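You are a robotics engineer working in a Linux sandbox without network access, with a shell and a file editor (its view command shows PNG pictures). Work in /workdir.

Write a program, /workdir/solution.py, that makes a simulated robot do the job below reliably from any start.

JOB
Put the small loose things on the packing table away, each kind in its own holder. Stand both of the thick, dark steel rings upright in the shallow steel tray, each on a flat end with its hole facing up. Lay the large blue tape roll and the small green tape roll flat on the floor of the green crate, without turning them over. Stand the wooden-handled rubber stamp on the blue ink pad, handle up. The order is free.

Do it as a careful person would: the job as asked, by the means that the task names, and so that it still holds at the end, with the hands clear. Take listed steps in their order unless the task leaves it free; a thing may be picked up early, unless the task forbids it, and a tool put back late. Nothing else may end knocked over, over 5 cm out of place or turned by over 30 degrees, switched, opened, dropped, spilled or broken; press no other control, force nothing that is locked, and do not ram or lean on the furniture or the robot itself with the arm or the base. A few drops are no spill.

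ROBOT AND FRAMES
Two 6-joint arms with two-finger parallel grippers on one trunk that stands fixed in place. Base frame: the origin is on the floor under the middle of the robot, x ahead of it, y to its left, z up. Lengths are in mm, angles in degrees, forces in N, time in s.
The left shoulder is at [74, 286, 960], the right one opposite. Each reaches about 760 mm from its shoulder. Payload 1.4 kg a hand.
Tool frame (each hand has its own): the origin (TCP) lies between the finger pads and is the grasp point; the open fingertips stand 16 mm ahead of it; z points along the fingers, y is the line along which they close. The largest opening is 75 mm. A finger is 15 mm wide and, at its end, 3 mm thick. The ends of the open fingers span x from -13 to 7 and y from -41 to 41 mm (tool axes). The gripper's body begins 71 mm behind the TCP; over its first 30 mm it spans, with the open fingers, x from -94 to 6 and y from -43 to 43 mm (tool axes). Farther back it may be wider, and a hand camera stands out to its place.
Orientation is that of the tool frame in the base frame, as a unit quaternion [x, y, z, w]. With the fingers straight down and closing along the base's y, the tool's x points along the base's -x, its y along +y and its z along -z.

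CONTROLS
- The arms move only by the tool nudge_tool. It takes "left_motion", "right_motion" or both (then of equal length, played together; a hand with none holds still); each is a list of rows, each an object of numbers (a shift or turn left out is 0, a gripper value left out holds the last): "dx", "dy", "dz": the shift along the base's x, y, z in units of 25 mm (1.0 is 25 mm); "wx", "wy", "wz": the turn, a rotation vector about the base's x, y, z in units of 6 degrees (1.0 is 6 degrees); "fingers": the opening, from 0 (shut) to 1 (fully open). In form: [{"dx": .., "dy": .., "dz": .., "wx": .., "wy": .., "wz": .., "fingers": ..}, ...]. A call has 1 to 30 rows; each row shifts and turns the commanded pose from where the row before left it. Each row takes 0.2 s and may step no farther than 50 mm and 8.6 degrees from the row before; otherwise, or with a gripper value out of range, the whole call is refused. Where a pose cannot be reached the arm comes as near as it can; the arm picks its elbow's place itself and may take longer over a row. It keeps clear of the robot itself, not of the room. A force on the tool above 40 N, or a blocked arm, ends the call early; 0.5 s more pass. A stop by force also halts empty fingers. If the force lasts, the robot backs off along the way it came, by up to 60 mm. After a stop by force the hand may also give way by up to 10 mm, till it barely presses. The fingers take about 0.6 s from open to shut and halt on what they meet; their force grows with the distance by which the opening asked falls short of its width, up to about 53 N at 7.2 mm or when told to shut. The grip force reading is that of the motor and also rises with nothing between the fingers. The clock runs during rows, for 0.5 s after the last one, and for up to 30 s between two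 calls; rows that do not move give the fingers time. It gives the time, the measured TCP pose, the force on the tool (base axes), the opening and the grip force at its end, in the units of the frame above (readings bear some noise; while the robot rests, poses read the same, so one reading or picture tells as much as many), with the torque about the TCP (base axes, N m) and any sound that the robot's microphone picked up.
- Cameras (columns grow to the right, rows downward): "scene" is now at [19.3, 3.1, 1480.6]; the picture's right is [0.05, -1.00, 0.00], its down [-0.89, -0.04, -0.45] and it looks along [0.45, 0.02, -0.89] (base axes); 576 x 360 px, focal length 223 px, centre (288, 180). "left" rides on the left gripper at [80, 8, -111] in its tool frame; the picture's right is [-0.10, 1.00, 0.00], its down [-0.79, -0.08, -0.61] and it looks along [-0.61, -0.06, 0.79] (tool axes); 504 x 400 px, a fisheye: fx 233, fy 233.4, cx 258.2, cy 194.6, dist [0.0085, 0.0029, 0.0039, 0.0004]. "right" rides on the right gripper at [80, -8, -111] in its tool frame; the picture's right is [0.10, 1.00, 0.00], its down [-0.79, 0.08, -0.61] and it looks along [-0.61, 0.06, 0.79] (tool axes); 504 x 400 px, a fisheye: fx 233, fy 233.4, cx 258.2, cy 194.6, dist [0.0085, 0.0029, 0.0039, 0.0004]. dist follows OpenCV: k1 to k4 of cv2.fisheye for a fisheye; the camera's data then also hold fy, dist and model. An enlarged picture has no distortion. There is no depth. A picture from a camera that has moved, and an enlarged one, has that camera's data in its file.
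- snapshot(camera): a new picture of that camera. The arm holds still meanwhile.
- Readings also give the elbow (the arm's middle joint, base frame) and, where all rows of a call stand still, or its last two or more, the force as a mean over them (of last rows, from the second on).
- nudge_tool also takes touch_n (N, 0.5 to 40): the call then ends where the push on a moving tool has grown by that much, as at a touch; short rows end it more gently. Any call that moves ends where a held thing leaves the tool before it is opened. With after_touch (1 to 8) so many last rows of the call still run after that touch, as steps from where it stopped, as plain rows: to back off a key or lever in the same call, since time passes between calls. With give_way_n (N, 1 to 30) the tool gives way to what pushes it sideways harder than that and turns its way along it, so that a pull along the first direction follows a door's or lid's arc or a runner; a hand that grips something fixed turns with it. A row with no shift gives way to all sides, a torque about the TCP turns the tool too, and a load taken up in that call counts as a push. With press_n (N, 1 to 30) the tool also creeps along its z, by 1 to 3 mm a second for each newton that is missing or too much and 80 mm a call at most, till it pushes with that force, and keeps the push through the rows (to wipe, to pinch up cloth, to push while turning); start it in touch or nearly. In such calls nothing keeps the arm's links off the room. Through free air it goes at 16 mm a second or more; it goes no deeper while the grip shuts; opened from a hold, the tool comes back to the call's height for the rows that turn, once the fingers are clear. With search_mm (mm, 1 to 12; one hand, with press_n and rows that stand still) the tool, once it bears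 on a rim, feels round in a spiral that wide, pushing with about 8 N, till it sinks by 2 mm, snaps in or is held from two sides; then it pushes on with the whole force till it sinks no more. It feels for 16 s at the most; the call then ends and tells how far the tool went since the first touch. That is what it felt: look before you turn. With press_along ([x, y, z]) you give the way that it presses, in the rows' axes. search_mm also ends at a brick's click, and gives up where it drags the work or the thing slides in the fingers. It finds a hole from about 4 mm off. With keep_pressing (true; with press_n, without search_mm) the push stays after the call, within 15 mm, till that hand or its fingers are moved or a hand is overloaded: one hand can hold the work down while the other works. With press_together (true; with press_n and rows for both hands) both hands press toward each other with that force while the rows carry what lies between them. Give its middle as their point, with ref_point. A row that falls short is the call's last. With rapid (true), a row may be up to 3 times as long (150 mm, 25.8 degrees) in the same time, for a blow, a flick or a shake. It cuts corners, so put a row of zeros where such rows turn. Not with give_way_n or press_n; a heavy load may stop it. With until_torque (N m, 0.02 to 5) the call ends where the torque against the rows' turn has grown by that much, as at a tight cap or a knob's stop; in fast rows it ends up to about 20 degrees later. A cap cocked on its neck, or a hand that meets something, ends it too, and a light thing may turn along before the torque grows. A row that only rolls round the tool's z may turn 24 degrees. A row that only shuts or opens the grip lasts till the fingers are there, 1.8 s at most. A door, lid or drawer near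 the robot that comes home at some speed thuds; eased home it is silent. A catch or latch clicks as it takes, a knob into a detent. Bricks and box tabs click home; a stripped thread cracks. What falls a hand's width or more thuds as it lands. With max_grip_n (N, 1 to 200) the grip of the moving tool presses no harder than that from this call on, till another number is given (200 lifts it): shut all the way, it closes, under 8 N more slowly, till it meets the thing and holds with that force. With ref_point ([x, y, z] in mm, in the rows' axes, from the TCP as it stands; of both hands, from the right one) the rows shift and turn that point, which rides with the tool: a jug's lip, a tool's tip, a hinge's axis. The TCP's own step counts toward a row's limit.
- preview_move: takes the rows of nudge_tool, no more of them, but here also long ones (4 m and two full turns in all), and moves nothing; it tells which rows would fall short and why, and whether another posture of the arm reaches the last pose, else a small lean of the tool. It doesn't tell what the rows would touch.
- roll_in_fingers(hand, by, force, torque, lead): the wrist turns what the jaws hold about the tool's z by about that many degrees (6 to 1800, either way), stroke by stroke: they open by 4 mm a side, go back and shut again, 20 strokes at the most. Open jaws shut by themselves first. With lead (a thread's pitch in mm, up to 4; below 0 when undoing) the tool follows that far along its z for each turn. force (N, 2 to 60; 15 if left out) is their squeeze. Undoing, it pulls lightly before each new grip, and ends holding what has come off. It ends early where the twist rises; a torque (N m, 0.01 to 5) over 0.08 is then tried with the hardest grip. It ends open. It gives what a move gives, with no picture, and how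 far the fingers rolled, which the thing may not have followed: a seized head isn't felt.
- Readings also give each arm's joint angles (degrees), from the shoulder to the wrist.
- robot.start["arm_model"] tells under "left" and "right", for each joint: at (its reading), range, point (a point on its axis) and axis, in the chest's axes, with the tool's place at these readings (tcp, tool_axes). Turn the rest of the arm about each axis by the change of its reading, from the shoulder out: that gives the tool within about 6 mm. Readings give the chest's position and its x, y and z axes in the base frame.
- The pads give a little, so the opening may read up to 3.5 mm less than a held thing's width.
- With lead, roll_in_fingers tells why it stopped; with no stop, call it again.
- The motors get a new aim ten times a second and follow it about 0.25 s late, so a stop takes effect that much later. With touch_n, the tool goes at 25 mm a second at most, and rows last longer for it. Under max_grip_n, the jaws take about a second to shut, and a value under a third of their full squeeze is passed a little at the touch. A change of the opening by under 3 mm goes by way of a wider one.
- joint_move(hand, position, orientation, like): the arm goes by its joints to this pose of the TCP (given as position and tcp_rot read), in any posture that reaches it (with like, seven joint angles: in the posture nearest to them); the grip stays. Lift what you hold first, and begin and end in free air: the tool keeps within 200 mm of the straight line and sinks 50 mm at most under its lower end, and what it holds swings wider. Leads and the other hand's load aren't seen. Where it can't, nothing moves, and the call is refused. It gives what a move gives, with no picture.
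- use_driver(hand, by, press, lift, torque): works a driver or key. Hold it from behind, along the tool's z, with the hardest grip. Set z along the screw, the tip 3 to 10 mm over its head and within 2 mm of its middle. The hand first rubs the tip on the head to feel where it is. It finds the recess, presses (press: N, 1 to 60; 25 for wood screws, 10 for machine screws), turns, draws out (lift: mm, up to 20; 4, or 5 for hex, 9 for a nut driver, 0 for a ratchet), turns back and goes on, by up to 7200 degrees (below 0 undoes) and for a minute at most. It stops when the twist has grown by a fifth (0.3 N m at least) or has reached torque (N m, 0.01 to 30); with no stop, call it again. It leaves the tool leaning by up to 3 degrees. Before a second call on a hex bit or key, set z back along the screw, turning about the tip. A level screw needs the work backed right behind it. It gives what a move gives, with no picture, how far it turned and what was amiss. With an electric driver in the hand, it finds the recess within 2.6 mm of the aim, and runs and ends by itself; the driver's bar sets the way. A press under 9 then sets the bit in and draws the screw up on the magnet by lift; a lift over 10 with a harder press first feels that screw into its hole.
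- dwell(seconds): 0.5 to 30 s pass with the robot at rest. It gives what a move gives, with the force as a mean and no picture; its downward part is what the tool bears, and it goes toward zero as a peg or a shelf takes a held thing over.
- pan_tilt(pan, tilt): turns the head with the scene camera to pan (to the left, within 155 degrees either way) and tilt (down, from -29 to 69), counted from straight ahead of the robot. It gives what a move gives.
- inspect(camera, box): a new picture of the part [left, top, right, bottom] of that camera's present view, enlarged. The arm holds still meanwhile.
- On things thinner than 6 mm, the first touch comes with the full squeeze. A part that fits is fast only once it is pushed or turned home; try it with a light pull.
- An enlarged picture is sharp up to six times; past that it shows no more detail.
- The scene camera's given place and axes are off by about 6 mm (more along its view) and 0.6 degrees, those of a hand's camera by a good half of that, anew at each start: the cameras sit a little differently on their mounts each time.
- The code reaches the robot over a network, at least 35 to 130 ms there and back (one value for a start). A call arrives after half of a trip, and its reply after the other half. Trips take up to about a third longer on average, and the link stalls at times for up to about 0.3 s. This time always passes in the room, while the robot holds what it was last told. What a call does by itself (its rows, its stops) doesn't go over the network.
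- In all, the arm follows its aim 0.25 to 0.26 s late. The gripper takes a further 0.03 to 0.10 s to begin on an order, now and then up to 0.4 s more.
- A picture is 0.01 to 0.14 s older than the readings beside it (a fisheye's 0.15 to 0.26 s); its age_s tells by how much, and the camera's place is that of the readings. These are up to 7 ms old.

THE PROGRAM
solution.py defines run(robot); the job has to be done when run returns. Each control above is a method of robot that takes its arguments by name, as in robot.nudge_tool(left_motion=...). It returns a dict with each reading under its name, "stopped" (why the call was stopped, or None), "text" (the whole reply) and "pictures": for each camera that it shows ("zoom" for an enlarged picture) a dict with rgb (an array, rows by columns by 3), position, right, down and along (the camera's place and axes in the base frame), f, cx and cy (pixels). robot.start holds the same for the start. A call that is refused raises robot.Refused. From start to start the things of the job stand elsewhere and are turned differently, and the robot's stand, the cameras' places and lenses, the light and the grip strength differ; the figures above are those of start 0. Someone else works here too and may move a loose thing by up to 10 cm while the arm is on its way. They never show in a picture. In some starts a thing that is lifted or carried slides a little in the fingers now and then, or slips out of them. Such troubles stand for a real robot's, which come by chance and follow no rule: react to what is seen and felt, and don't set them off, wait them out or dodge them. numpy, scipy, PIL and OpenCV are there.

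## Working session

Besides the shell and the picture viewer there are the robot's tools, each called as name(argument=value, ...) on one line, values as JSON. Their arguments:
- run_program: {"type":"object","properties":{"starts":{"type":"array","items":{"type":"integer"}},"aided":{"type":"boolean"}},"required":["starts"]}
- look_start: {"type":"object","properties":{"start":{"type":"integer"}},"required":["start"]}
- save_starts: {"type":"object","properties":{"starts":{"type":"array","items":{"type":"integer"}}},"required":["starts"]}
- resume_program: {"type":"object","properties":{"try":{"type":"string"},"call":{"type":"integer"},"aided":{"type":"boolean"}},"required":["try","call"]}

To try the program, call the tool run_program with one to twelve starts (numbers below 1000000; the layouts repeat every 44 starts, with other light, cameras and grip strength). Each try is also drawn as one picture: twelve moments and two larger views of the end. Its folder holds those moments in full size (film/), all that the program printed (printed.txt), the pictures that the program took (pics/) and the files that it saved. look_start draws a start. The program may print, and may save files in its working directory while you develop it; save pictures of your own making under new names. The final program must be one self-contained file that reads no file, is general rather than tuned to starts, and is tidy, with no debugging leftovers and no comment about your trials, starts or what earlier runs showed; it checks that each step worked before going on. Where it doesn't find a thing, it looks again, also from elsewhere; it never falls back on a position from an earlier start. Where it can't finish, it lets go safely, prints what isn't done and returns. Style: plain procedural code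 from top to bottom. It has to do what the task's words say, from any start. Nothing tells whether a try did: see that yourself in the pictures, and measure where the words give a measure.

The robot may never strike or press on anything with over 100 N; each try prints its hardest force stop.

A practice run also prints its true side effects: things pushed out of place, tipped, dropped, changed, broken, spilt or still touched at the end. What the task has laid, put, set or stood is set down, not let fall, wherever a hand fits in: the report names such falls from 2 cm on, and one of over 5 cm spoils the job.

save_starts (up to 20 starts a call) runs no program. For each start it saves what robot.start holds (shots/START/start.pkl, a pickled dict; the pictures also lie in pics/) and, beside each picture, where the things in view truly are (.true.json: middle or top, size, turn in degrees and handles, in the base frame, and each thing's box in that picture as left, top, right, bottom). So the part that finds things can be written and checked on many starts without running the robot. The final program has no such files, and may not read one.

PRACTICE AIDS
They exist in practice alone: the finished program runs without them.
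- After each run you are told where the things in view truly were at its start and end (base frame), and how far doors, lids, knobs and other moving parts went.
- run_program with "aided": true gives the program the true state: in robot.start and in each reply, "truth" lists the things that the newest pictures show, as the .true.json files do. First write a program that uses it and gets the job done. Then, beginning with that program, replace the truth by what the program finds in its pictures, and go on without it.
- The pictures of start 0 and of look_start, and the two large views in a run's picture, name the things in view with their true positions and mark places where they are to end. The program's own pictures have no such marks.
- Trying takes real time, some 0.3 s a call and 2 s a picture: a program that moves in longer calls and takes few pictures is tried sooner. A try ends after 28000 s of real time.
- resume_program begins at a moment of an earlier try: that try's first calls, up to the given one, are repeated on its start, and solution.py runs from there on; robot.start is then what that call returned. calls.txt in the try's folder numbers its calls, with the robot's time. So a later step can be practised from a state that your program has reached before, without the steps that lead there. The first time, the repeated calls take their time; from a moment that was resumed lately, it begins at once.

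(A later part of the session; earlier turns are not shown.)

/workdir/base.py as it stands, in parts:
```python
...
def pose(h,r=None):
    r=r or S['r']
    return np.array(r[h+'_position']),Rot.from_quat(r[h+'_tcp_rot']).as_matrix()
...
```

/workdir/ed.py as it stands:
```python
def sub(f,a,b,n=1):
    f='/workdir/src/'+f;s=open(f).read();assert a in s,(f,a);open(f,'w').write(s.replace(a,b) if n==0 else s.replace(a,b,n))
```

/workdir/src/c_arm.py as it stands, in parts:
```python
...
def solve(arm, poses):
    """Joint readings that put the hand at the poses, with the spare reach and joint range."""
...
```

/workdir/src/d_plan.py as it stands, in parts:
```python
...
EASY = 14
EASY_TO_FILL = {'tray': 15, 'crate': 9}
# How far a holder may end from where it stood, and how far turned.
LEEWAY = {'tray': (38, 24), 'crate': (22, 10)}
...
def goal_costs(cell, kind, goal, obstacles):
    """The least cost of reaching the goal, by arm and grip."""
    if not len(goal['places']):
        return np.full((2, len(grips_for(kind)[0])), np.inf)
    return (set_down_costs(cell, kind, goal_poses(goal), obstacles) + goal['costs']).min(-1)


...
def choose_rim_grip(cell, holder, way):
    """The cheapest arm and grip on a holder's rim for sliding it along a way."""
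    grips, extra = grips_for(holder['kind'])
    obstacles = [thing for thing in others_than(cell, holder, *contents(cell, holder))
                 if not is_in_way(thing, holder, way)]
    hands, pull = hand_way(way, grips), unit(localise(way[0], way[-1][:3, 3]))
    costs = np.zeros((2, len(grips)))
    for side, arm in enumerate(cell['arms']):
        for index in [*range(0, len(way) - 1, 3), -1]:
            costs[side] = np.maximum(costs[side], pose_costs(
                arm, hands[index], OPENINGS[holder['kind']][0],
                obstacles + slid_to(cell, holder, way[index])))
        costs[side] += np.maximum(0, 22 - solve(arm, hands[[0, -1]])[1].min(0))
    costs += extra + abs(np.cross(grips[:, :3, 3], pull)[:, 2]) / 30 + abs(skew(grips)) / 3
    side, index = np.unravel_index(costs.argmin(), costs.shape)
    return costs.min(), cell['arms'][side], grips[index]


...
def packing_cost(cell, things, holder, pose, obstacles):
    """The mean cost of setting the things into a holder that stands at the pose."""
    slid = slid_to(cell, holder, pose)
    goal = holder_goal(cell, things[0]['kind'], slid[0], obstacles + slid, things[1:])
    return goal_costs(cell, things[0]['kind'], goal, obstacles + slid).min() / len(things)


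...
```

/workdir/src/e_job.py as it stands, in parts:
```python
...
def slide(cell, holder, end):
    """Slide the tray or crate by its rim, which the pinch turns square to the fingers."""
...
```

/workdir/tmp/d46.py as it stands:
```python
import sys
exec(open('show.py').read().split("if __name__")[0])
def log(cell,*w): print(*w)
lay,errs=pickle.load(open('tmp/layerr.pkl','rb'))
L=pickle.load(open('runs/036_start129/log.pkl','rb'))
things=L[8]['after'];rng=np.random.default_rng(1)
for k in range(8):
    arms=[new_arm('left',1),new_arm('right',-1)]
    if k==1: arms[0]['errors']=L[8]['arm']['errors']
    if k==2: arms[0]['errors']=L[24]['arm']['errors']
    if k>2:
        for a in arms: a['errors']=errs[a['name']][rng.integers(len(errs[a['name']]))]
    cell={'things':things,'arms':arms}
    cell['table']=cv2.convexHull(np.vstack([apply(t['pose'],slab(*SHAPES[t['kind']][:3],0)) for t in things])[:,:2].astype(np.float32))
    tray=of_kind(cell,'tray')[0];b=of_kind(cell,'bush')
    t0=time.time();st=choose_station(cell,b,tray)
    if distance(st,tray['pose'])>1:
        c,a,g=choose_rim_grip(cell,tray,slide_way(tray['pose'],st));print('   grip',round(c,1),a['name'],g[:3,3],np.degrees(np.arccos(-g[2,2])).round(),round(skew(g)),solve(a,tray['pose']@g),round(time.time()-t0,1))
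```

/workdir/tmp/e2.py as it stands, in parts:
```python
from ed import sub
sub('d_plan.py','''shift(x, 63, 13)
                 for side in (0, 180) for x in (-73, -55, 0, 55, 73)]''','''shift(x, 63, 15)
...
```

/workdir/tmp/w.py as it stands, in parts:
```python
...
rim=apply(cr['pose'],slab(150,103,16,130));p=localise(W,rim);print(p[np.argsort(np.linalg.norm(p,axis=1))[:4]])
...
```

run_program(starts=[41,85,129,40])

```text
start 41: the program ran to its end; ended at 539 s after 241 calls; force stops 0; side effects: none; picture: runs/042_start41/film.png
truly, at the start (base frame, mm): steel bush middle [582.0, 13.0, 765.0], turned -60.0 degrees; steel tray top [782.0, 127.0, 753.0], turned 22.0 degrees; steel bush middle [448.0, 37.0, 765.0], turned -25.0 degrees; masking tape middle [305.0, 190.0, 762.0], turned -65.0 degrees; insulating tape middle [350.0, 432.0, 759.0], turned -54.0 degrees; rubber stamp middle [257.0, 458.0, 789.0], turned 94.0 degrees; ink pad top [307.0, 604.0, 764.0], turned 25.0 degrees; ink pad middle [292.0, 637.0, 758.0], turned 25.0 degrees
truly, at the end (base frame, mm): steel bush middle [711.0, 124.0, 769.0], turned -14.0 degrees; steel tray top [754.0, 137.0, 753.0], turned 15.0 degrees; steel bush middle [767.0, 139.0, 769.0], turned -10.0 degrees; masking tape middle [696.0, 377.0, 771.0], turned 56.0 degrees; insulating tape middle [639.0, 481.0, 768.0], turned 133.0 degrees; rubber stamp middle [310.0, 604.0, 803.0], turned 24.0 degrees; ink pad top [307.0, 604.0, 764.0], turned 25.0 degrees; ink pad middle [292.0, 637.0, 758.0], turned 25.0 degrees
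Setback: the steel tray is not seen where it was slid
Setback: the blue tape roll is not to be seen
Everything is put away.

start 85: the program ran to its end; ended at 492 s after 230 calls; force stops 0; side effects: none; picture: runs/042_start85/film.png
truly, at the start (base frame, mm): steel bush middle [582.0, 13.0, 765.0], turned -60.0 degrees; steel tray top [782.0, 127.0, 753.0], turned 22.0 degrees; steel bush middle [448.0, 37.0, 765.0], turned -25.0 degrees; masking tape middle [305.0, 190.0, 762.0], turned -65.0 degrees; insulating tape middle [350.0, 432.0, 759.0], turned -54.0 degrees; rubber stamp middle [257.0, 458.0, 789.0], turned 94.0 degrees; ink pad top [307.0, 604.0, 764.0], turned 25.0 degrees; ink pad middle [292.0, 637.0, 758.0], turned 25.0 degrees; bright green crate middle [673.0, 421.0, 815.0], turned -61.0 degrees
truly, at the end (base frame, mm): steel bush middle [718.0, 129.0, 769.0], turned -9.0 degrees; steel tray top [760.0, 142.0, 753.0], turned 15.0 degrees; steel bush middle [774.0, 143.0, 769.0], turned 0.0 degrees; masking tape middle [647.0, 467.0, 771.0], turned -139.0 degrees; insulating tape middle [704.0, 364.0, 768.0], turned 144.0 degrees; rubber stamp middle [310.0, 604.0, 803.0], turned 25.0 degrees; ink pad top [307.0, 604.0, 764.0], turned 25.0 degrees; ink pad middle [292.0, 637.0, 758.0], turned 25.0 degrees
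Setback: the blue tape roll has been moved
Everything is put away.

start 129: the program ran to its end; ended at 535 s after 252 calls; force stops 0; side effects: none; picture: runs/042_start129/film.png
truly, at the start (base frame, mm): steel bush middle [582.0, 13.0, 765.0], turned -60.0 degrees; steel tray top [782.0, 127.0, 753.0], turned 22.0 degrees; steel bush middle [448.0, 37.0, 765.0], turned -25.0 degrees; masking tape middle [305.0, 190.0, 762.0], turned -65.0 degrees; insulating tape middle [350.0, 432.0, 759.0], turned -54.0 degrees; rubber stamp middle [257.0, 458.0, 789.0], turned 94.0 degrees; ink pad top [307.0, 604.0, 764.0], turned 25.0 degrees; ink pad middle [292.0, 637.0, 758.0], turned 25.0 degrees
truly, at the end (base frame, mm): steel bush middle [708.0, 120.0, 769.0], turned -53.0 degrees; steel tray top [751.0, 133.0, 753.0], turned 14.0 degrees; steel bush middle [763.0, 137.0, 769.0], turned -27.0 degrees; masking tape middle [691.0, 377.0, 771.0], turned 30.0 degrees; insulating tape middle [633.0, 479.0, 768.0], turned -146.0 degrees; rubber stamp middle [311.0, 604.0, 803.0], turned 25.0 degrees; ink pad top [307.0, 604.0, 764.0], turned 25.0 degrees; ink pad middle [292.0, 637.0, 758.0], turned 25.0 degrees
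Setback: the fingers did not close on the steel tray
Setback: stopped in row 9 (left hand): the held thing left the tool; the commanded pose is now the measured one
Everything is put away.

start 40: the program ran to its end; ended at 402 s after 195 calls; force stops 0; side effects: none; picture: runs/042_start40/film.png
truly, at the start (base frame, mm): steel bush middle [397.0, -103.0, 765.0], turned 106.0 degrees; steel tray top [550.0, -210.0, 753.0], turned 0.0 degrees; steel bush middle [366.0, -18.0, 765.0], turned -176.0 degrees; masking tape middle [435.0, 89.0, 762.0], turned -167.0 degrees; bright green crate top [724.0, 85.0, 759.0], turned -174.0 degrees; insulating tape middle [415.0, 216.0, 759.0], turned 12.0 degrees; rubber stamp middle [416.0, 340.0, 789.0], turned -89.0 degrees; ink pad top [549.0, 417.0, 764.0], turned -152.0 degrees; ink pad middle [566.0, 385.0, 758.0], turned -152.0 degrees; steel tray middle [550.0, -210.0, 762.0], turned 0.0 degrees; bright green crate middle [724.0, 85.0, 815.0], turned -174.0 degrees
truly, at the end (base frame, mm): steel bush middle [600.0, -210.0, 769.0], turned 67.0 degrees; steel tray top [550.0, -210.0, 753.0], turned 0.0 degrees; steel bush middle [541.0, -210.0, 769.0], turned 145.0 degrees; masking tape middle [762.0, 81.0, 771.0], turned 88.0 degrees; bright green crate top [714.0, 80.0, 759.0], turned -175.0 degrees; insulating tape middle [624.0, 71.0, 768.0], turned -53.0 degrees; rubber stamp middle [556.0, 418.0, 803.0], turned -152.0 degrees; ink pad top [549.0, 417.0, 764.0], turned -152.0 degrees
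Setback: the blue tape roll has been moved
Everything is put away.
```

```bash
cd /workdir && rm -rf src_v5 && cp -r src src_v5 && for s in 41 85 129 40; do echo == $s; grep -E "SLIDE|slid|holder|return|station|SETBACK|TEXT|unsettled|relocate|STOP|GRASP tray|CARRY" runs/042_start$s/trace.txt | sed 's/np.float64//g' | cut -c1-170; done
```

```text
== 41
60.8 CARRY stamp pad 1.14
96.7 station in place tray inf
96.7 station [-117.1   26.4] 24.2
96.7 SLIDE tray [785.3 133.5] 22.12 [668.3 159.9] 20.91 [-78.4  64.1  29.3]
96.7 GRASP tray left [688.6 163.4 779.3] (array([ 17.6,  75.3,  44.8,  18.8, 110.8,  19.4]), (20.014418221341657), (30.79200358089264))
130.3 unsettled [ 2.4  0.9  1.6 -0.3  0.6  0.2]
158.0 unsettled [-5.8 -4.   3.2  0.1 -0.1 -0. ]
171.1 slid 2.7 [ 1.3 -2.4  2.2  0.6 -0.2 -0. ] [ 2.6 -0.7 -2.6]
175.8 holder [ 0.4 -3.2  0.   0.   0.  -0.4] vs predicted [ 0.  -0.   1.7  0.4  0.2  0. ]
175.8 SETBACK the steel tray is not seen where it was slid
185.7 station in place tray 8.7
185.7 CARRY bush tray 18.58
225.7 unsettled [-4.5 -1.9 -2.3  0.  -0.2 -0.2]
243.7 CARRY bush tray 20.91
275.5 unsettled [-4.5 -0.6 -1.   0.1 -0.8 -0.3]
291.2 return [-21.6  15.6   0.    0.    0.   -8.4] 26.6
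291.2 SLIDE tray [680.7 159.2] 20.88 [759.  140.2] 14.0 [-78.5  63.   29.3]
291.2 GRASP tray left [585.  190.1 779.3] (array([ 18.2,  53.2,  86.6,   2.3, 118.6,  26.8]), (99.51286613026684), (59.360843292843015))
311.5 slid 2.5 [-0.3  1.8 -2.5 -0.6  0.2 -0. ] [-9.1  2.1  2.3]
316.6 holder [-1.2  1.6  0.   0.   0.   0.2] vs predicted [ 0.1 -1.  -1.2 -0.3 -0.1 -0.2]
316.6 station in place crate inf
316.6 station [-147.1  -29.6] 9.57
316.6 CARRY green None 6.83
359.9 SLIDE crate [679.2 427.4] 118.96 [530.8 396.1] 5.97 [141.   32.1 120.8]
379.1 unsettled [-0.9  0.4 -1.6  0.3 -0.   0. ]
388.5 slid 17.8 [-1.2  0.9  1.1 -0.2  0.  -0.3] [ 4.8  1.  -0.6]
393.1 holder [ 1.7 -1.2  0.   0.   0.   0.4] vs predicted [ 0.7  1.3 -0.1 -0.  -0.1  0.1]
393.1 station in place crate 2.66
393.1 CARRY blue crate 5.37
402.8 relocate blue [304.  196.3 750. ] 0.82 0.0 None
402.8 SETBACK the blue tape roll is not to be seen
412.9 station in place crate 2.19
412.9 CARRY blue crate 4.54
458.9 CARRY green crate 3.31
506.4 return [0. 0. 0. 0. 0. 0.] 5.95
506.4 SLIDE crate [531.1 397.4] 118.96 [674.5 427.5] 5.95 [141.   32.1 120.8]
526.2 slid 17.8 [-0.7  0.7 -2.1  0.3 -0.1  0.4] [-8.8 -2.   0.8]
532.1 holder [ 0.6  2.4  0.   0.   0.  -0.8] vs predicted [ 0.1  0.6 -2.1  0.1  0.  -0.3]
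== 85
57.8 CARRY stamp pad 1.15
91.2 station in place tray inf
91.2 station [-116.8   27.5] 21.54
91.2 SLIDE tray [787.2 132.1] 21.8 [670.5 159.6] 18.26 [-61.1  65.2  29.3]
91.2 GRASP tray left [706.3 170.  779.3] (array([ 14.8,  76. ,  44.1,  16.3, 100.8,  10.4]), (18.640567306687046), (30.118685554720372))
148.9 unsettled [-12.5  -3.8   4.9   0.1  -0.7  -0.2]
160.7 slid 2.7 [ 1.7  0.1  0.9  0.2  0.5 -0. ] [ 5.5 -0.8  0.4]
165.2 holder [ 6.2  2.   0.   0.   0.  -0.8] vs predicted [ 7.   2.2  2.3  0.2 -0.5 -0.6]
165.2 station in place tray 7.15
165.2 CARRY bush tray 19.54
202.8 CARRY bush tray 20.21
256.5 return [-20.8  16.5   0.    0.    0.   -8.4] 26.43
256.5 SLIDE tray [684.2 163. ] 20.18 [761.5 139.9] 13.83 [-78.5  63.   29.3]
256.5 GRASP tray left [588.8 195.  779.3] (array([ 17.2,  53.4,  86.2,   1.9, 117.3,  25.1]), (96.4757297539478), (60.67694780634724))
278.5 slid 2.3 [-2.   3.9 -1.4 -0.9  0.3 -0.1] [-10.4   2.    2.8]
284.0 holder [1.4 4.3 0.  0.  0.  0.7] vs predicted [ 0.6 -1.  -1.4 -0.5 -0.3 -0.1]
284.0 station in place crate inf
284.0 station [-147.1  -29.6] 9.6
284.0 CARRY green None 6.92
323.7 SLIDE crate [679.5 424.8] 117.8 [531.4 394. ] 5.98 [141.   32.1 120.8]
341.5 unsettled [-2.8 -0.4 -2.   0.4 -0.5 -0.1]
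352.1 slid 17.8 [-3.5  0.6  1.9 -0.3 -0.7 -0.5] [4.5 0.9 0.3]
356.6 holder [ 0.4 -6.7  0.   0.   0.   1.1] vs predicted [-0.5  0.1 -1.3  0.7 -0.1  0.5]
356.6 station in place crate 2.79
356.6 CARRY blue crate 5.65
365.4 relocate blue [305.8 195.6 750. ] 0.83 0.03 (array([354.6, 170.9, 749.9]), (0.94))
365.4 SETBACK the blue tape roll has been moved
373.9 station in place crate 2.6
373.9 CARRY blue crate 5.28
412.9 CARRY green crate 2.67
462.2 return [0. 0. 0. 0. 0. 0.] 5.89
462.2 SLIDE crate [536.4 397.9] 119.45 [678.7 425.9] 5.89 [141.   32.1 120.8]
480.2 slid 17.8 [ 1.4  0.4 -2.2  0.3  0.5  0.5] [-8.2 -2.4  0.1]
485.9 holder [ 0.5  4.7  0.   0.   0.  -0.9] vs predicted [ 0.2 -0.2 -0.2 -0.5  0.1 -0.4]
== 129
59.1 CARRY stamp pad 1.15
94.5 station in place tray inf
94.5 station [-116.8   27.5] 21.91
94.5 SLIDE tray [781.9 129.4] 21.92 [665.1 156.9] 18.63 [-78.4  64.1  29.3]
94.5 GRASP tray left [685.2 159.6 779.3] (array([ 17.6,  74.1,  46.8,  18. , 110.5,  19.5]), (22.417784545942254), (32.76301861811551))
144.1 unsettled [ 8.4 -1.6  7.6  0.2  0.3  0.1]
145.4 SETBACK the fingers did not close on the steel tray
166.5 relocate tray [786.8 128.4 750. ] 1.0 0.63 (array([771.6, 130.2, 750. ]), (0.87))
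166.5 station in place tray inf
166.5 station [-116.8   27.5] 24.19
166.5 SLIDE tray [771.6 130.2] 21.2 [654.8 157.8] 20.89 [-78.4  64.1  29.3]
166.5 GRASP tray left [675.3 161.7 779.3] (array([ 16.3,  73.8,  45.5,  18.4, 109.7,  17.5]), (20.017759973487216), (31.51453613551658))
199.4 slid 2.7 [ 0.9 -4.2  2.8  0.4 -0.7  0.2] [ 4.8 -0.7 -2.2]
204.0 holder [ 4.6 -3.   0.   0.   0.  -0.1] vs predicted [3.3 1.9 1.2 0.2 0.7 0.4]
204.0 station in place tray 4.54
204.0 CARRY bush tray 16.12
248.2 CARRY bush tray 11.65
277.4 unsettled [-3.2  0.  -1.5  0.  -0.4 -0.2]
292.0 return [-22.2  14.7   0.    0.    0.   -8.4] 22.99
292.0 SLIDE tray [662.1 154.1] 20.81 [755.8 134.7] 10.39 [-61.5  63.   29.3]
292.0 GRASP tray left [582.3 191.1 779.3] (array([ 17.8,  52. ,  89.1,   0.8, 118. ,  26.2]), (104.55069076831091), (60.00561009457607))
311.9 slid 2.3 [ 1.8  1.7 -4.  -0.4  0.9  0.1] [-7.4  1.4  3. ]
317.5 holder [-4.1  1.   0.   0.   0.   0.9] vs predicted [ 0.3 -1.2  0.2 -0.3 -0.9  0.7]
317.5 station in place crate inf
317.5 station [-147.1  -29.6] 9.17
317.5 CARRY green None 5.92
360.9 SLIDE crate [675.1 424.2] 118.38 [526.3 393.2] 5.97 [141.   32.1 120.8]
378.7 unsettled [ 0.2 -0.9 -0.8  0.   0.2  0. ]
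389.2 slid 17.9 [-3.9  1.4  1.4 -0.3 -0.5 -0.5] [ 5.7  1.2 -0.3]
393.8 holder [ 2.3 -6.1  0.   0.   0.   0.7] vs predicted [ 0.6  0.3 -1.8  0.5 -0.1  0.1]
393.8 station in place crate 2.63
393.8 CARRY blue crate 5.3
412.5 TEXT 9 ['stopped in row 9 (left hand): the held thing left the tool; the commanded pose is now the measured one'] [ 12.1  31.8 104.9  60.   87.8   1.2] [ 12.   31.2
412.5 STOP stopped in row 9 (left hand): the held thing left the tool; the commanded pose is now the measured one 0.0 [310.  238.1 821.1]
412.5 SETBACK stopped in row 9 (left hand): the held thing left the tool; the commanded pose is now the measured one
422.1 station in place crate 2.38
422.1 CARRY blue crate 4.82
461.2 CARRY green crate 2.65
504.2 return [-0. -0.  0.  0.  0. -0.] 5.9
504.2 SLIDE crate [533.1 397. ] 118.99 [672.2 423.2] 5.9 [141.   32.1 120.8]
523.9 slid 17.9 [ 1.8 -1.4 -2.3  0.1  0.3  0.3] [-7.8 -2.8 -0.3]
529.1 holder [-1.6  3.9  0.   0.   0.  -0.6] vs predicted [-0.2 -0.2 -0.2 -0.3  0.1 -0.3]
== 40
39.6 CARRY stamp pad 0.98
77.3 station in place tray 0.37
77.3 CARRY bush tray 0.85
122.4 CARRY bush tray 0.26
152.7 unsettled [-1.   0.2 -1.5 -0.  -0.3 -0. ]
161.0 station in place crate inf
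161.0 station [-239.1  -21.2] 10.63
161.0 CARRY blue None 9.08
183.4 relocate blue [431.9  91.7 750. ] 0.98 0.01 (array([460.3,  16.7, 750.1]), (1.0))
183.4 SETBACK the blue tape roll has been moved
193.2 station in place crate inf
193.2 station [-239.1  -21.2] 10.63
193.2 CARRY blue None 9.9
219.5 unsettled [ 4.3 -0.2  2.8  0.1  0.5  0.1]
244.6 SLIDE crate [723.6  89.7] 6.68 [482.5  70.5] 5.4 [-88.1  94.  120.8]
262.1 unsettled [-0.4  0.3  0.7  0.  -0.2 -0. ]
278.2 slid 17.6 [-1.5  1.2  1.8 -0.1 -0.3 -0.2] [ 4.1 -0.7 -1.1]
282.8 holder [ 1.7  2.   0.   0.   0.  -0.2] vs predicted [-1.6  0.5 -0.1  0.   0.3 -0.5]
282.8 station in place crate 2.13
282.8 CARRY blue crate 4.3
327.1 CARRY green crate 6.39
368.5 return [-0.  0.  0.  0.  0.  0.] 5.38
368.5 SLIDE crate [486.7  73.4] 5.59 [721.4  89.7] 5.38 [-67.1  94.  120.8]
389.4 slid 17.6 [ 1.5 -2.2 -3.6  0.8  0.3  1. ] [-7.7  1.8 -0.8]
394.9 holder [-6.9 -3.6  0.   0.   0.  -1.6] vs predicted [-0.8  0.1 -1.5 -0.  -0.3 -0.4]
```

View /workdir/runs/042_start129/film.png

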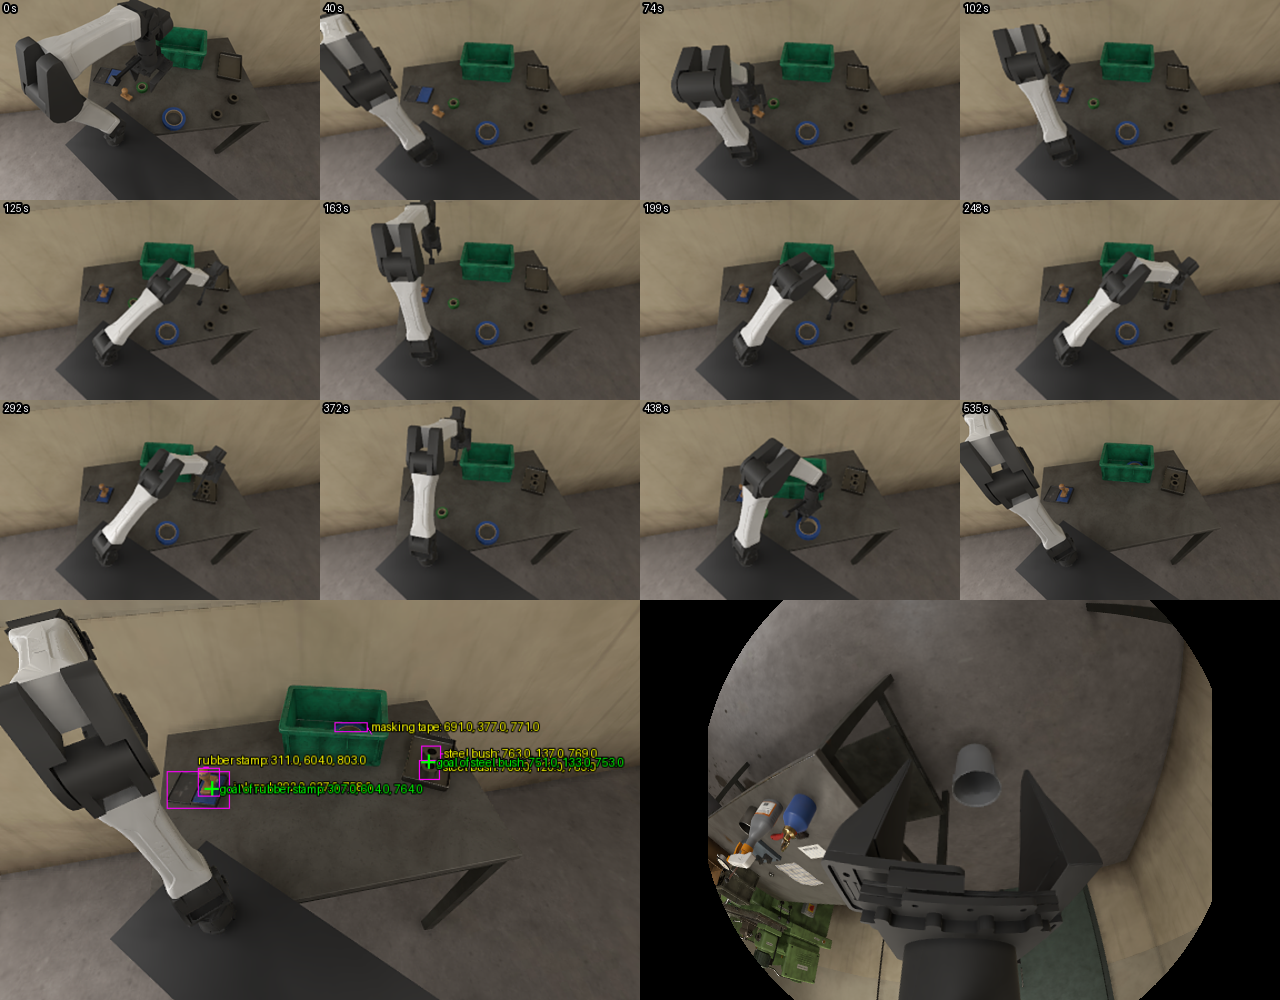

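```bash
cd /workdir && for s in 41 85 129; do echo == $s; awk '$1>90 && $1<292' runs/042_start$s/trace.txt | grep -E "look.*tr|down|error|width|pressed|unsettled|GRASP|set " | sed 's/np.float64//g; s/array//g; s/  */ /g' | cut -c1-130 | awk 'NR<9 || /pressed|set bush/'; done; python3 - <<'E'
import pickle,numpy as np
np.set_printoptions(precision=1,suppress=True,linewidth=200)
for s,a,b in ((129,94,146),(85,125,150)):
  print(s)
  for m in pickle.load(open(f'runs/042_start{s}/moves.pkl','rb')):
    if a<m['t']<b: print(m['t'],'goal',m['goal'][1:4],'aim',m['aim'][1:4],'got',m['got'][1:4],'sag',m['sag'][1:4],m['force'])
E
```

```text
== 41
90.5 pressed [2.2 0.7 3.7] [0.9 1.5 6.6] (([-49.1, 36.7, 93.6, 50.8, 75.1, -69.4]), (122.80877105638308), (37.1589378327982))
96.7 set stamp [ 2.9 -1.1 0. ] 1.0 0.79
96.7 GRASP tray left [688.6 163.4 779.3] (([ 17.6, 75.3, 44.8, 18.8, 110.8, 19.4]), (20.014418221341657), (30.79200358089264))
112.5 look 9 left [676.9 148.8 860.2] corr [ 16. -10.5 -6.5 1. 0.4 -0.4] cr0.5/0.9 tr1.0/0.8
119.2 look 10 left [686.2 162.1 819.8] corr [ 3.4 2.6 -2.4 -0.3 0.2 -0.1] cr0.5/0.6 tr1.0/0.7
130.3 unsettled [ 2.4 0.9 1.6 -0.3 0.6 0.2]
139.6 down [-4.8 -1.5 -2.5 0.7 -2.2 -0.9] [-12.7 3.7 2. ]
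139.6 look 11 left [693.5 162. 784.5] corr [ 0.7 1.9 -0.9 -0.3 -0. -0.1] cr0.3/0.9 tr0.8/0.6
237.2 pressed [ 2.2 -1.6 1. ] [-3.1 0.7 0.7] (([ 20.8, 71.1, 48.6, 30.4, 117.7, 32.5]), (22.40498458860776), (34.63570608430128))
243.7 set bush [ 1.7 -2.1 0. ] 1.0 0.91
284.3 pressed [ 2.6 -0.9 0.6] [-5.6 1.1 0.2] (([ 14.4, 75.6, 44.2, 16.9, 100.9, 9.6]), (17.52599394689838), (30.209869690787585))
291.2 set bush [-1.6 -0.6 0. ] 0.89 0.98
== 85
91.2 set stamp [ 2. -1.2 0. ] 1.0 0.84
91.2 GRASP tray left [706.3 170. 779.3] (([ 14.8, 76. , 44.1, 16.3, 100.8, 10.4]), (18.640567306687046), (30.118685554720372))
107.2 look 9 left [693.6 156.2 860.6] corr [ 17.2 -13.1 -4.8 1.1 0.7 -0.6] cr0.3/0.8 tr1.0/0.8
116.6 look 10 left [702.1 167.2 814.1] corr [ 4.4 0.8 -3.7 -0.2 0.1 -0.1] cr0.4/0.7 tr1.0/0.8
130.5 down [ 6.7 -0.4 2.6 0.8 -3.8 -0.7] [-8.7 2.2 1.4]
130.5 look 11 left [712.8 165.2 773.7] corr [-1.4 0.3 -0.3 -0. -0.2 -0.2] cr0.4/0.4 tr0.8/0.7
130.5 error [-0. -0.5 -5.6]
148.9 unsettled [-12.5 -3.8 4.9 0.1 -0.7 -0.2]
196.7 pressed [ 2.2 -0.8 1. ] [-5.5 1.8 1.2] (([ 20.4, 69.7, 51.9, 27.7, 117.4, 31.3]), (27.212954899173894), (37.94730240345036))
202.8 set bush [ 1.9 -2.3 0. ] 1.0 0.91
248.7 pressed [ 1.5 -0.8 0.5] [-8.8 3.4 1. ] (([ 15.5, 83.2, 28. , 27.2, 108.7, 16.6]), (3.22418256765593), (14.028851753430903))
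256.5 set bush [-1.9 -0.6 0. ] 0.86 1.0
== 129
94.5 set stamp [ 2.6 -1.5 0. ] 1.0 0.79
94.5 GRASP tray left [685.2 159.6 779.3] (([ 17.6, 74.1, 46.8, 18. , 110.5, 19.5]), (22.417784545942254), (32.76301861811551))
111.1 look 9 left [671.4 147.7 859.6] corr [17. -7.9 -6.8 0.8 0.8 -0.1] cr0.5/0.6 tr1.0/0.8
115.3 look 10 left [685.5 155.2 820. ] corr [ 1.1 -0.8 -1.7 -0.1 -0.1 -0.1] cr0.5/0.8 tr1.0/0.9
124.6 down [ 2.7 -0. 1.2 0. 0. 0.2] [ 3.3 -2.1 -0.2]
124.6 look 11 left [686.7 159.5 774.8] corr [ 1.7 2.2 0.4 -0.2 0.1 -0.1] cr0.3/0.8 tr0.7/0.6
124.6 error [-2.8 3. -4.4]
144.1 unsettled [ 8.4 -1.6 7.6 0.2 0.3 0.1]
242.1 pressed [ 2.5 -1.2 2.5] [ 0.9 0.4 -1.2] (([ 21.8, 65.3, 60.2, 24. , 118.4, 32.7]), (39.947164199778456), (46.23328987451717)
248.2 set bush [ 3.1 -1.3 0. ] 1.0 0.89
285.5 pressed [2.2 0.6 0.3] [-1.8 0.9 -0.4] (([ 14.6, 73.2, 45.7, 22.5, 100.1, 10.8]), (18.686293102255945), (31.707117630218228))
129
94.5 goal [31.9 83.2 65.8] aim [31.4 82.8 66.2] got [32.4 83.2 65.7] sag [0. 0. 0.] [ 0.   0.  -2.5]
111.1 goal [68.3 38.8 31.9] aim [68.6 38.4 32.3] got [68.4 37.6 32.9] sag [ 0.2  0.  -0. ] [-1.6 -0.7  1.1]
115.3 goal [74.1 36.4 26.5] aim [74.3 37.3 25.6] got [74.  36.8 26.1] sag [ 0.3 -0.6  0.5] [ 1.3 -0.2  0.8]
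118.4 goal [75.3 33.9 27.6] aim [75.6 33.9 27.7] got [75.9 32.9 28.3] sag [ 0.2 -0.4  0.3] [ 5.  -2.4  0.2]
124.6 goal [81.3 30.4 26.6] aim [81.3 30.9 26.4] got [81.2 31.3 25.9] sag [ 0.5 -0.9  0.6] [ 3.3 -2.1 -0.2]
130.5 goal [83.1 26.5 28.9] aim [83.1 27.  28.6] got [83.7 26.8 27.2] sag [ 0.5 -0.9  0.6] [11.5 -3.4 -1.2]
134.5 goal [83.1 26.5 28.9] aim [81.7 26.8 29.5] got [80.5 28.2 28.1] sag [ 0.9 -0.7 -0.2] [-1.9  1.7 -0.1]
138.9 goal [83.1 26.5 28.9] aim [84.1 26.  29.8] got [85.8 22.5 28.9] sag [-0.4  0.2 -0.6] [10.1 -2.9 -2. ]
144.1 goal [83.1 26.5 28.9] aim [81.6 28.  29.3] got [81.1 28.1 29. ] sag [ 0.9 -1.2 -0.6] [-10.4   4.    1.7]
85
126.0 goal [78.2 30.5 22.6] aim [79.  29.8 23.3] got [77.7 31.3 22.2] sag [-0.2  0.4 -0.2] [-4.3  0.7  2. ]
130.5 goal [81.9 32.5 16.9] aim [83.  32.  16.9] got [82.4 32.7 16.8] sag [-0.5  0.8 -0.4] [-8.7  2.2  1.4]
137.0 goal [83.1 27.3 25.8] aim [84.2 26.1 26.6] got [84.8 25.6 25.6] sag [-0.5  0.8 -0.4] [10.6 -2.7 -2.1]
141.3 goal [83.1 27.3 25.8] aim [82.2 27.7 26.7] got [83.3 26.  27.2] sag [ 0.3 -0.  -0.5] [ 6.3 -1.9 -1.2]
144.9 goal [83.1 27.3 25.8] aim [82.2 28.3 25.2] got [81.8 28.4 24.7] sag [ 0.4 -0.7  0.2] [-11.2   3.2   1.5]
148.9 goal [83.1 27.3 25.8] aim [83.9 27.  26.5] got [83.6 27.3 26. ] sag [-0.2 -0.1 -0.3] [-1.4  0.6  0.7]
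```

```bash
cd /workdir && python3 - <<'E'
import re,glob,numpy as np
R=[]
for f in sum([glob.glob(f'runs/{a}*/trace.txt') for a in ('029','030','031')],[]):
    for l in open(f):
        if ' GRASP crate' in l:
            m=re.search(r'array\(\[(.*?)\]\), np.float64\((.*?)\)',l);R.append(round(float(m[2])))
print(sorted(R))
E
cat > tmp/e3.py <<'E'
from ed import sub
sub('d_plan.py','''        costs[side] += np.maximum(0, 22 - solve(arm, hands[[0, -1]])[1].min(0))
''','''        first, last = solve(arm, hands[[0, -1]])[1]
        costs[side] += np.maximum(0, SPARE_REACH[holder['kind']] - np.minimum(first, last + 14))
''')
sub('d_plan.py','''# How far a holder may end''','''# The reach that an arm should have to spare as it takes hold of a rim.
SPARE_REACH = {'tray': 36, 'crate': 20}
# How far a holder may end''')
sub('d_plan.py','''    """The mean cost of setting the things into a holder that stands at the pose."""''','''    """The cost of setting the things into a holder that stands at the pose."""''')
sub('d_plan.py','''    return goal_costs(cell, things[0]['kind'], goal, obstacles + slid).min() / len(things)''','''    cost = goal_costs(cell, things[0]['kind'], goal, obstacles + slid).min()
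    return cost / len(things) * (2 if holder['kind'] == 'tray' else 1)''')
sub('d_plan.py',"EASY_TO_FILL = {'tray': 15, 'crate': 9}","EASY_TO_FILL = {'tray': 30, 'crate': 9}")
E
PYTHONPATH=. python3 tmp/e3.py && python3 build.py && OMP_NUM_THREADS=1 python3 tmp/d46.py | sed 's/np.float64//g'
```

```text
[19, 20, 21, 21, 23, 23, 24, 24, 24, 25, 26, 26, 28, 31, 31, 38, 39, 39, 39, 50, 70, 102, 108, 118, 121, 125, 127, 127, 130, 148, 149, 156, 161, 162, 186, 191, 221, 241]
1768 lines
station in place tray inf
station [-209.2  -18.5] 18.87033352768657
   grip 15.2 left [-61.1  65.2  29.3] 51.0 -20 (array([ 14.2,  68.2,  57. ,   4.9, 102.5,  10.3]), (36.27970196367232), (42.989156575687275)) 6.6
station in place tray inf
station [-209.2  -18.5] 31.401872777443344
   grip 27.2 left [-78.1  65.2  29.3] 51.0 -20 (array([ 15.6,  71. ,  53.5,  11.9, 101.6,  11.2]), (31.88025406838051), (39.51862733169647)) 5.8
station in place tray inf
station [-209.2  -18.5] 51.389573273982194
   grip 46.5 left [-78.1  65.2  29.3] 51.0 -20 (array([ 14.4,  75.9,  42.1,  17.7, 101.5,   9.9]), (14.142951705178575), (28.146154702483564)) 5.2
station in place tray inf
station [-209.2  -18.5] 29.361231569758115
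   grip 25.2 left [-78.1  65.2  29.3] 51.0 -20 (array([ 14.9,  69.3,  54.6,   8.9, 101.9,  10.8]), (33.92392487478577), (40.62729735651646)) 5.3
station in place tray inf
station [-209.2  -18.5] 18.903548691399124
   grip 15.3 left [-61.1  65.2  29.3] 51.0 -20 (array([ 13.9,  68.3,  57.6,   4.8, 103.4,  11.6]), (37.78484531714406), (43.596211481267105)) 5.6
station in place tray 81.5866847223376
station [-209.2  -18.5] 13.770442311144876
   grip 10.1 left [-61.4  64.1  29.3] 51.0 -10 (array([ 16.6,  68.1,  56.4,   6. , 112.1,  19.2]), (36.21737872606843), (42.37827116709784)) 5.6
station in place tray inf
station [-209.2  -18.5] 18.89841688195977
   grip 15.3 left [-61.1  65.2  29.3] 51.0 -20 (array([ 15.9,  67.7,  57.7,   2.1, 103.8,  10.7]), (38.14620141932693), (43.713483566159866)) 5.4
station in place tray inf
station [-209.2  -18.5] 17.790041765618273
   grip 14.2 left [-61.4  64.1  29.3] 51.0 -10 (array([ 17.4,  69.2,  53.9,   6.9, 112.2,  18.3]), (31.972684119157577), (39.93159643175759)) 5.7
```

```bash
cd /workdir && cat > tmp/e4.py <<'E'
from ed import sub
sub('d_plan.py','''    return cost / len(things) * (2 if holder['kind'] == 'tray' else 1)''','''    return PACKING_WEIGHT[holder['kind']] * cost / len(things)''')
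sub('d_plan.py',"EASY_TO_FILL = {'tray': 30, 'crate': 9}\n","""EASY_TO_FILL = {'tray': 22, 'crate': 9}
# How much awkward packing counts against a longer slide.
PACKING_WEIGHT = {'tray': 1.5, 'crate': 1}
""")
E
PYTHONPATH=. python3 tmp/e4.py && python3 build.py && OMP_NUM_THREADS=1 python3 tmp/d46.py | grep "station \["
```

```text
1770 lines
station [-116.8   27.5] 18.422056026643638
station [-209.2  -18.5] 30.85533635960645
station [-209.2  -18.5] 50.67288995712783
station [-209.2  -18.5] 28.815608602764556
station [-116.8   27.5] 18.33741214433787
station [-116.8   27.5] 12.942772248304989
station [-116.8   27.5] 18.412647809447442
station [-116.8   27.5] 16.981858922620255
```

run_program(starts=[41,85,129,173,217,261])

```text
start 41: the program ran to its end; ended at 511 s after 238 calls; force stops 0; side effects: none; picture: runs/043_start41/film.png
truly, at the start (base frame, mm): steel bush middle [582.0, 13.0, 765.0], turned -60.0 degrees; steel tray top [782.0, 127.0, 753.0], turned 22.0 degrees; steel bush middle [448.0, 37.0, 765.0], turned -25.0 degrees; masking tape middle [305.0, 190.0, 762.0], turned -65.0 degrees; insulating tape middle [350.0, 432.0, 759.0], turned -54.0 degrees; rubber stamp middle [257.0, 458.0, 789.0], turned 94.0 degrees; ink pad top [307.0, 604.0, 764.0], turned 25.0 degrees; ink pad middle [292.0, 637.0, 758.0], turned 25.0 degrees
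truly, at the end (base frame, mm): steel bush middle [709.0, 105.0, 769.0], turned -25.0 degrees; steel tray top [752.0, 117.0, 753.0], turned 14.0 degrees; steel bush middle [785.0, 124.0, 769.0], turned -1.0 degrees; masking tape middle [648.0, 466.0, 771.0], turned -148.0 degrees; insulating tape middle [704.0, 365.0, 768.0], turned 127.0 degrees; rubber stamp middle [311.0, 605.0, 803.0], turned 24.0 degrees; ink pad top [307.0, 604.0, 764.0], turned 25.0 degrees; ink pad middle [292.0, 637.0, 758.0], turned 25.0 degrees
Setback: the green tape roll has been moved
Everything is put away.

start 85: the program ran to its end; ended at 494 s after 248 calls; force stops 0; side effects: none; picture: runs/043_start85/film.png
truly, at the start (base frame, mm): steel bush middle [582.0, 13.0, 765.0], turned -60.0 degrees; steel tray top [782.0, 127.0, 753.0], turned 22.0 degrees; steel bush middle [448.0, 37.0, 765.0], turned -25.0 degrees; masking tape middle [305.0, 190.0, 762.0], turned -65.0 degrees; insulating tape middle [350.0, 432.0, 759.0], turned -54.0 degrees; rubber stamp middle [257.0, 458.0, 789.0], turned 94.0 degrees; ink pad top [307.0, 604.0, 764.0], turned 25.0 degrees; ink pad middle [292.0, 637.0, 758.0], turned 25.0 degrees; bright green crate middle [673.0, 421.0, 815.0], turned -61.0 degrees
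truly, at the end (base frame, mm): steel bush middle [788.0, 117.0, 769.0], turned -77.0 degrees; steel tray top [753.0, 122.0, 753.0], turned 14.0 degrees; steel bush middle [727.0, 113.0, 769.0], turned -50.0 degrees; masking tape middle [693.0, 380.0, 771.0], turned 28.0 degrees; insulating tape middle [637.0, 482.0, 768.0], turned 155.0 degrees; rubber stamp middle [310.0, 605.0, 803.0], turned 25.0 degrees; ink pad top [307.0, 604.0, 764.0], turned 25.0 degrees; ink pad middle [292.0, 637.0, 758.0], turned 25.0 degrees
Everything is put away.

start 129: the program ran to its end; ended at 471 s after 233 calls; force stops 0; side effects: none; picture: runs/043_start129/film.png
truly, at the start (base frame, mm): steel bush middle [582.0, 13.0, 765.0], turned -60.0 degrees; steel tray top [782.0, 127.0, 753.0], turned 22.0 degrees; steel bush middle [448.0, 37.0, 765.0], turned -25.0 degrees; masking tape middle [305.0, 190.0, 762.0], turned -65.0 degrees; insulating tape middle [350.0, 432.0, 759.0], turned -54.0 degrees; rubber stamp middle [257.0, 458.0, 789.0], turned 94.0 degrees; ink pad top [307.0, 604.0, 764.0], turned 25.0 degrees; ink pad middle [292.0, 637.0, 758.0], turned 25.0 degrees
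truly, at the end (base frame, mm): steel bush middle [705.0, 107.0, 769.0], turned -9.0 degrees; steel tray top [748.0, 120.0, 753.0], turned 14.0 degrees; steel bush middle [779.0, 127.0, 769.0], turned -7.0 degrees; masking tape middle [693.0, 374.0, 771.0], turned 25.0 degrees; insulating tape middle [635.0, 476.0, 768.0], turned -146.0 degrees; rubber stamp middle [309.0, 605.0, 803.0], turned 25.0 degrees; ink pad top [307.0, 604.0, 764.0], turned 25.0 degrees; ink pad middle [292.0, 637.0, 758.0], turned 25.0 degrees
Everything is put away.

start 173: the program ran to its end; ended at 507 s after 237 calls; force stops 0; side effects: none; picture: runs/043_start173/film.png
truly, at the start (base frame, mm): steel bush middle [582.0, 14.0, 765.0], turned -60.0 degrees; steel tray top [782.0, 127.0, 753.0], turned 22.0 degrees; steel bush middle [448.0, 37.0, 765.0], turned -24.0 degrees; masking tape middle [305.0, 190.0, 762.0], turned -65.0 degrees; insulating tape middle [350.0, 432.0, 759.0], turned -54.0 degrees; rubber stamp middle [257.0, 458.0, 789.0], turned 94.0 degrees; ink pad top [307.0, 604.0, 764.0], turned 25.0 degrees; ink pad middle [292.0, 637.0, 758.0], turned 25.0 degrees
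truly, at the end (base frame, mm): steel bush middle [703.0, 114.0, 769.0], turned -33.0 degrees; steel tray top [749.0, 119.0, 753.0], turned 5.0 degrees; steel bush middle [780.0, 121.0, 769.0], turned -16.0 degrees; masking tape middle [648.0, 466.0, 771.0], turned -150.0 degrees; insulating tape middle [701.0, 361.0, 768.0], turned 174.0 degrees; rubber stamp middle [310.0, 604.0, 803.0], turned 25.0 degrees; ink pad top [307.0, 604.0, 764.0], turned 25.0 degrees; ink pad middle [292.0, 637.0, 758.0], turned 25.0 degrees
Setback: the green tape roll has been moved
Everything is put away.

start 217: the program ran to its end; ended at 479 s after 237 calls; force stops 0; side effects: none; picture: runs/043_start217/film.png
truly, at the start (base frame, mm): steel bush middle [582.0, 14.0, 765.0], turned -60.0 degrees; steel tray top [782.0, 127.0, 753.0], turned 22.0 degrees; steel bush middle [448.0, 37.0, 765.0], turned -24.0 degrees; masking tape middle [305.0, 190.0, 762.0], turned -65.0 degrees; insulating tape middle [350.0, 432.0, 759.0], turned -54.0 degrees; rubber stamp middle [257.0, 458.0, 789.0], turned 94.0 degrees; ink pad top [307.0, 604.0, 764.0], turned 25.0 degrees; ink pad middle [292.0, 637.0, 758.0], turned 25.0 degrees; bright green crate middle [673.0, 422.0, 815.0], turned -61.0 degrees
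truly, at the end (base frame, mm): steel bush middle [702.0, 109.0, 769.0], turned -31.0 degrees; steel tray top [750.0, 119.0, 753.0], turned 13.0 degrees; steel bush middle [763.0, 122.0, 769.0], turned -2.0 degrees; masking tape middle [649.0, 462.0, 771.0], turned -146.0 degrees; insulating tape middle [703.0, 356.0, 768.0], turned -35.0 degrees; rubber stamp middle [309.0, 604.0, 803.0], turned 25.0 degrees; ink pad top [307.0, 604.0, 764.0], turned 25.0 degrees; ink pad middle [292.0, 637.0, 758.0], turned 25.0 degrees
Everything is put away.

start 261: the program ran to its end; ended at 483 s after 239 calls; force stops 0; side effects: none; picture: runs/043_start261/film.png
truly, at the start (base frame, mm): steel bush middle [582.0, 14.0, 765.0], turned -60.0 degrees; steel tray top [782.0, 127.0, 753.0], turned 22.0 degrees; steel bush middle [448.0, 37.0, 765.0], turned -24.0 degrees; masking tape middle [305.0, 190.0, 762.0], turned -65.0 degrees; insulating tape middle [350.0, 432.0, 759.0], turned -54.0 degrees; rubber stamp middle [257.0, 458.0, 789.0], turned 94.0 degrees; ink pad top [307.0, 604.0, 764.0], turned 25.0 degrees; ink pad middle [292.0, 637.0, 758.0], turned 25.0 degrees
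truly, at the end (base frame, mm): steel bush middle [702.0, 107.0, 769.0], turned -10.0 degrees; steel tray top [747.0, 118.0, 753.0], turned 13.0 degrees; steel bush middle [774.0, 124.0, 769.0], turned -9.0 degrees; masking tape middle [696.0, 377.0, 771.0], turned 32.0 degrees; insulating tape middle [639.0, 480.0, 768.0], turned -167.0 degrees; rubber stamp middle [310.0, 604.0, 803.0], turned 25.0 degrees; ink pad top [307.0, 604.0, 764.0], turned 25.0 degrees; ink pad middle [292.0, 637.0, 758.0], turned 25.0 degrees
Everything is put away.
```

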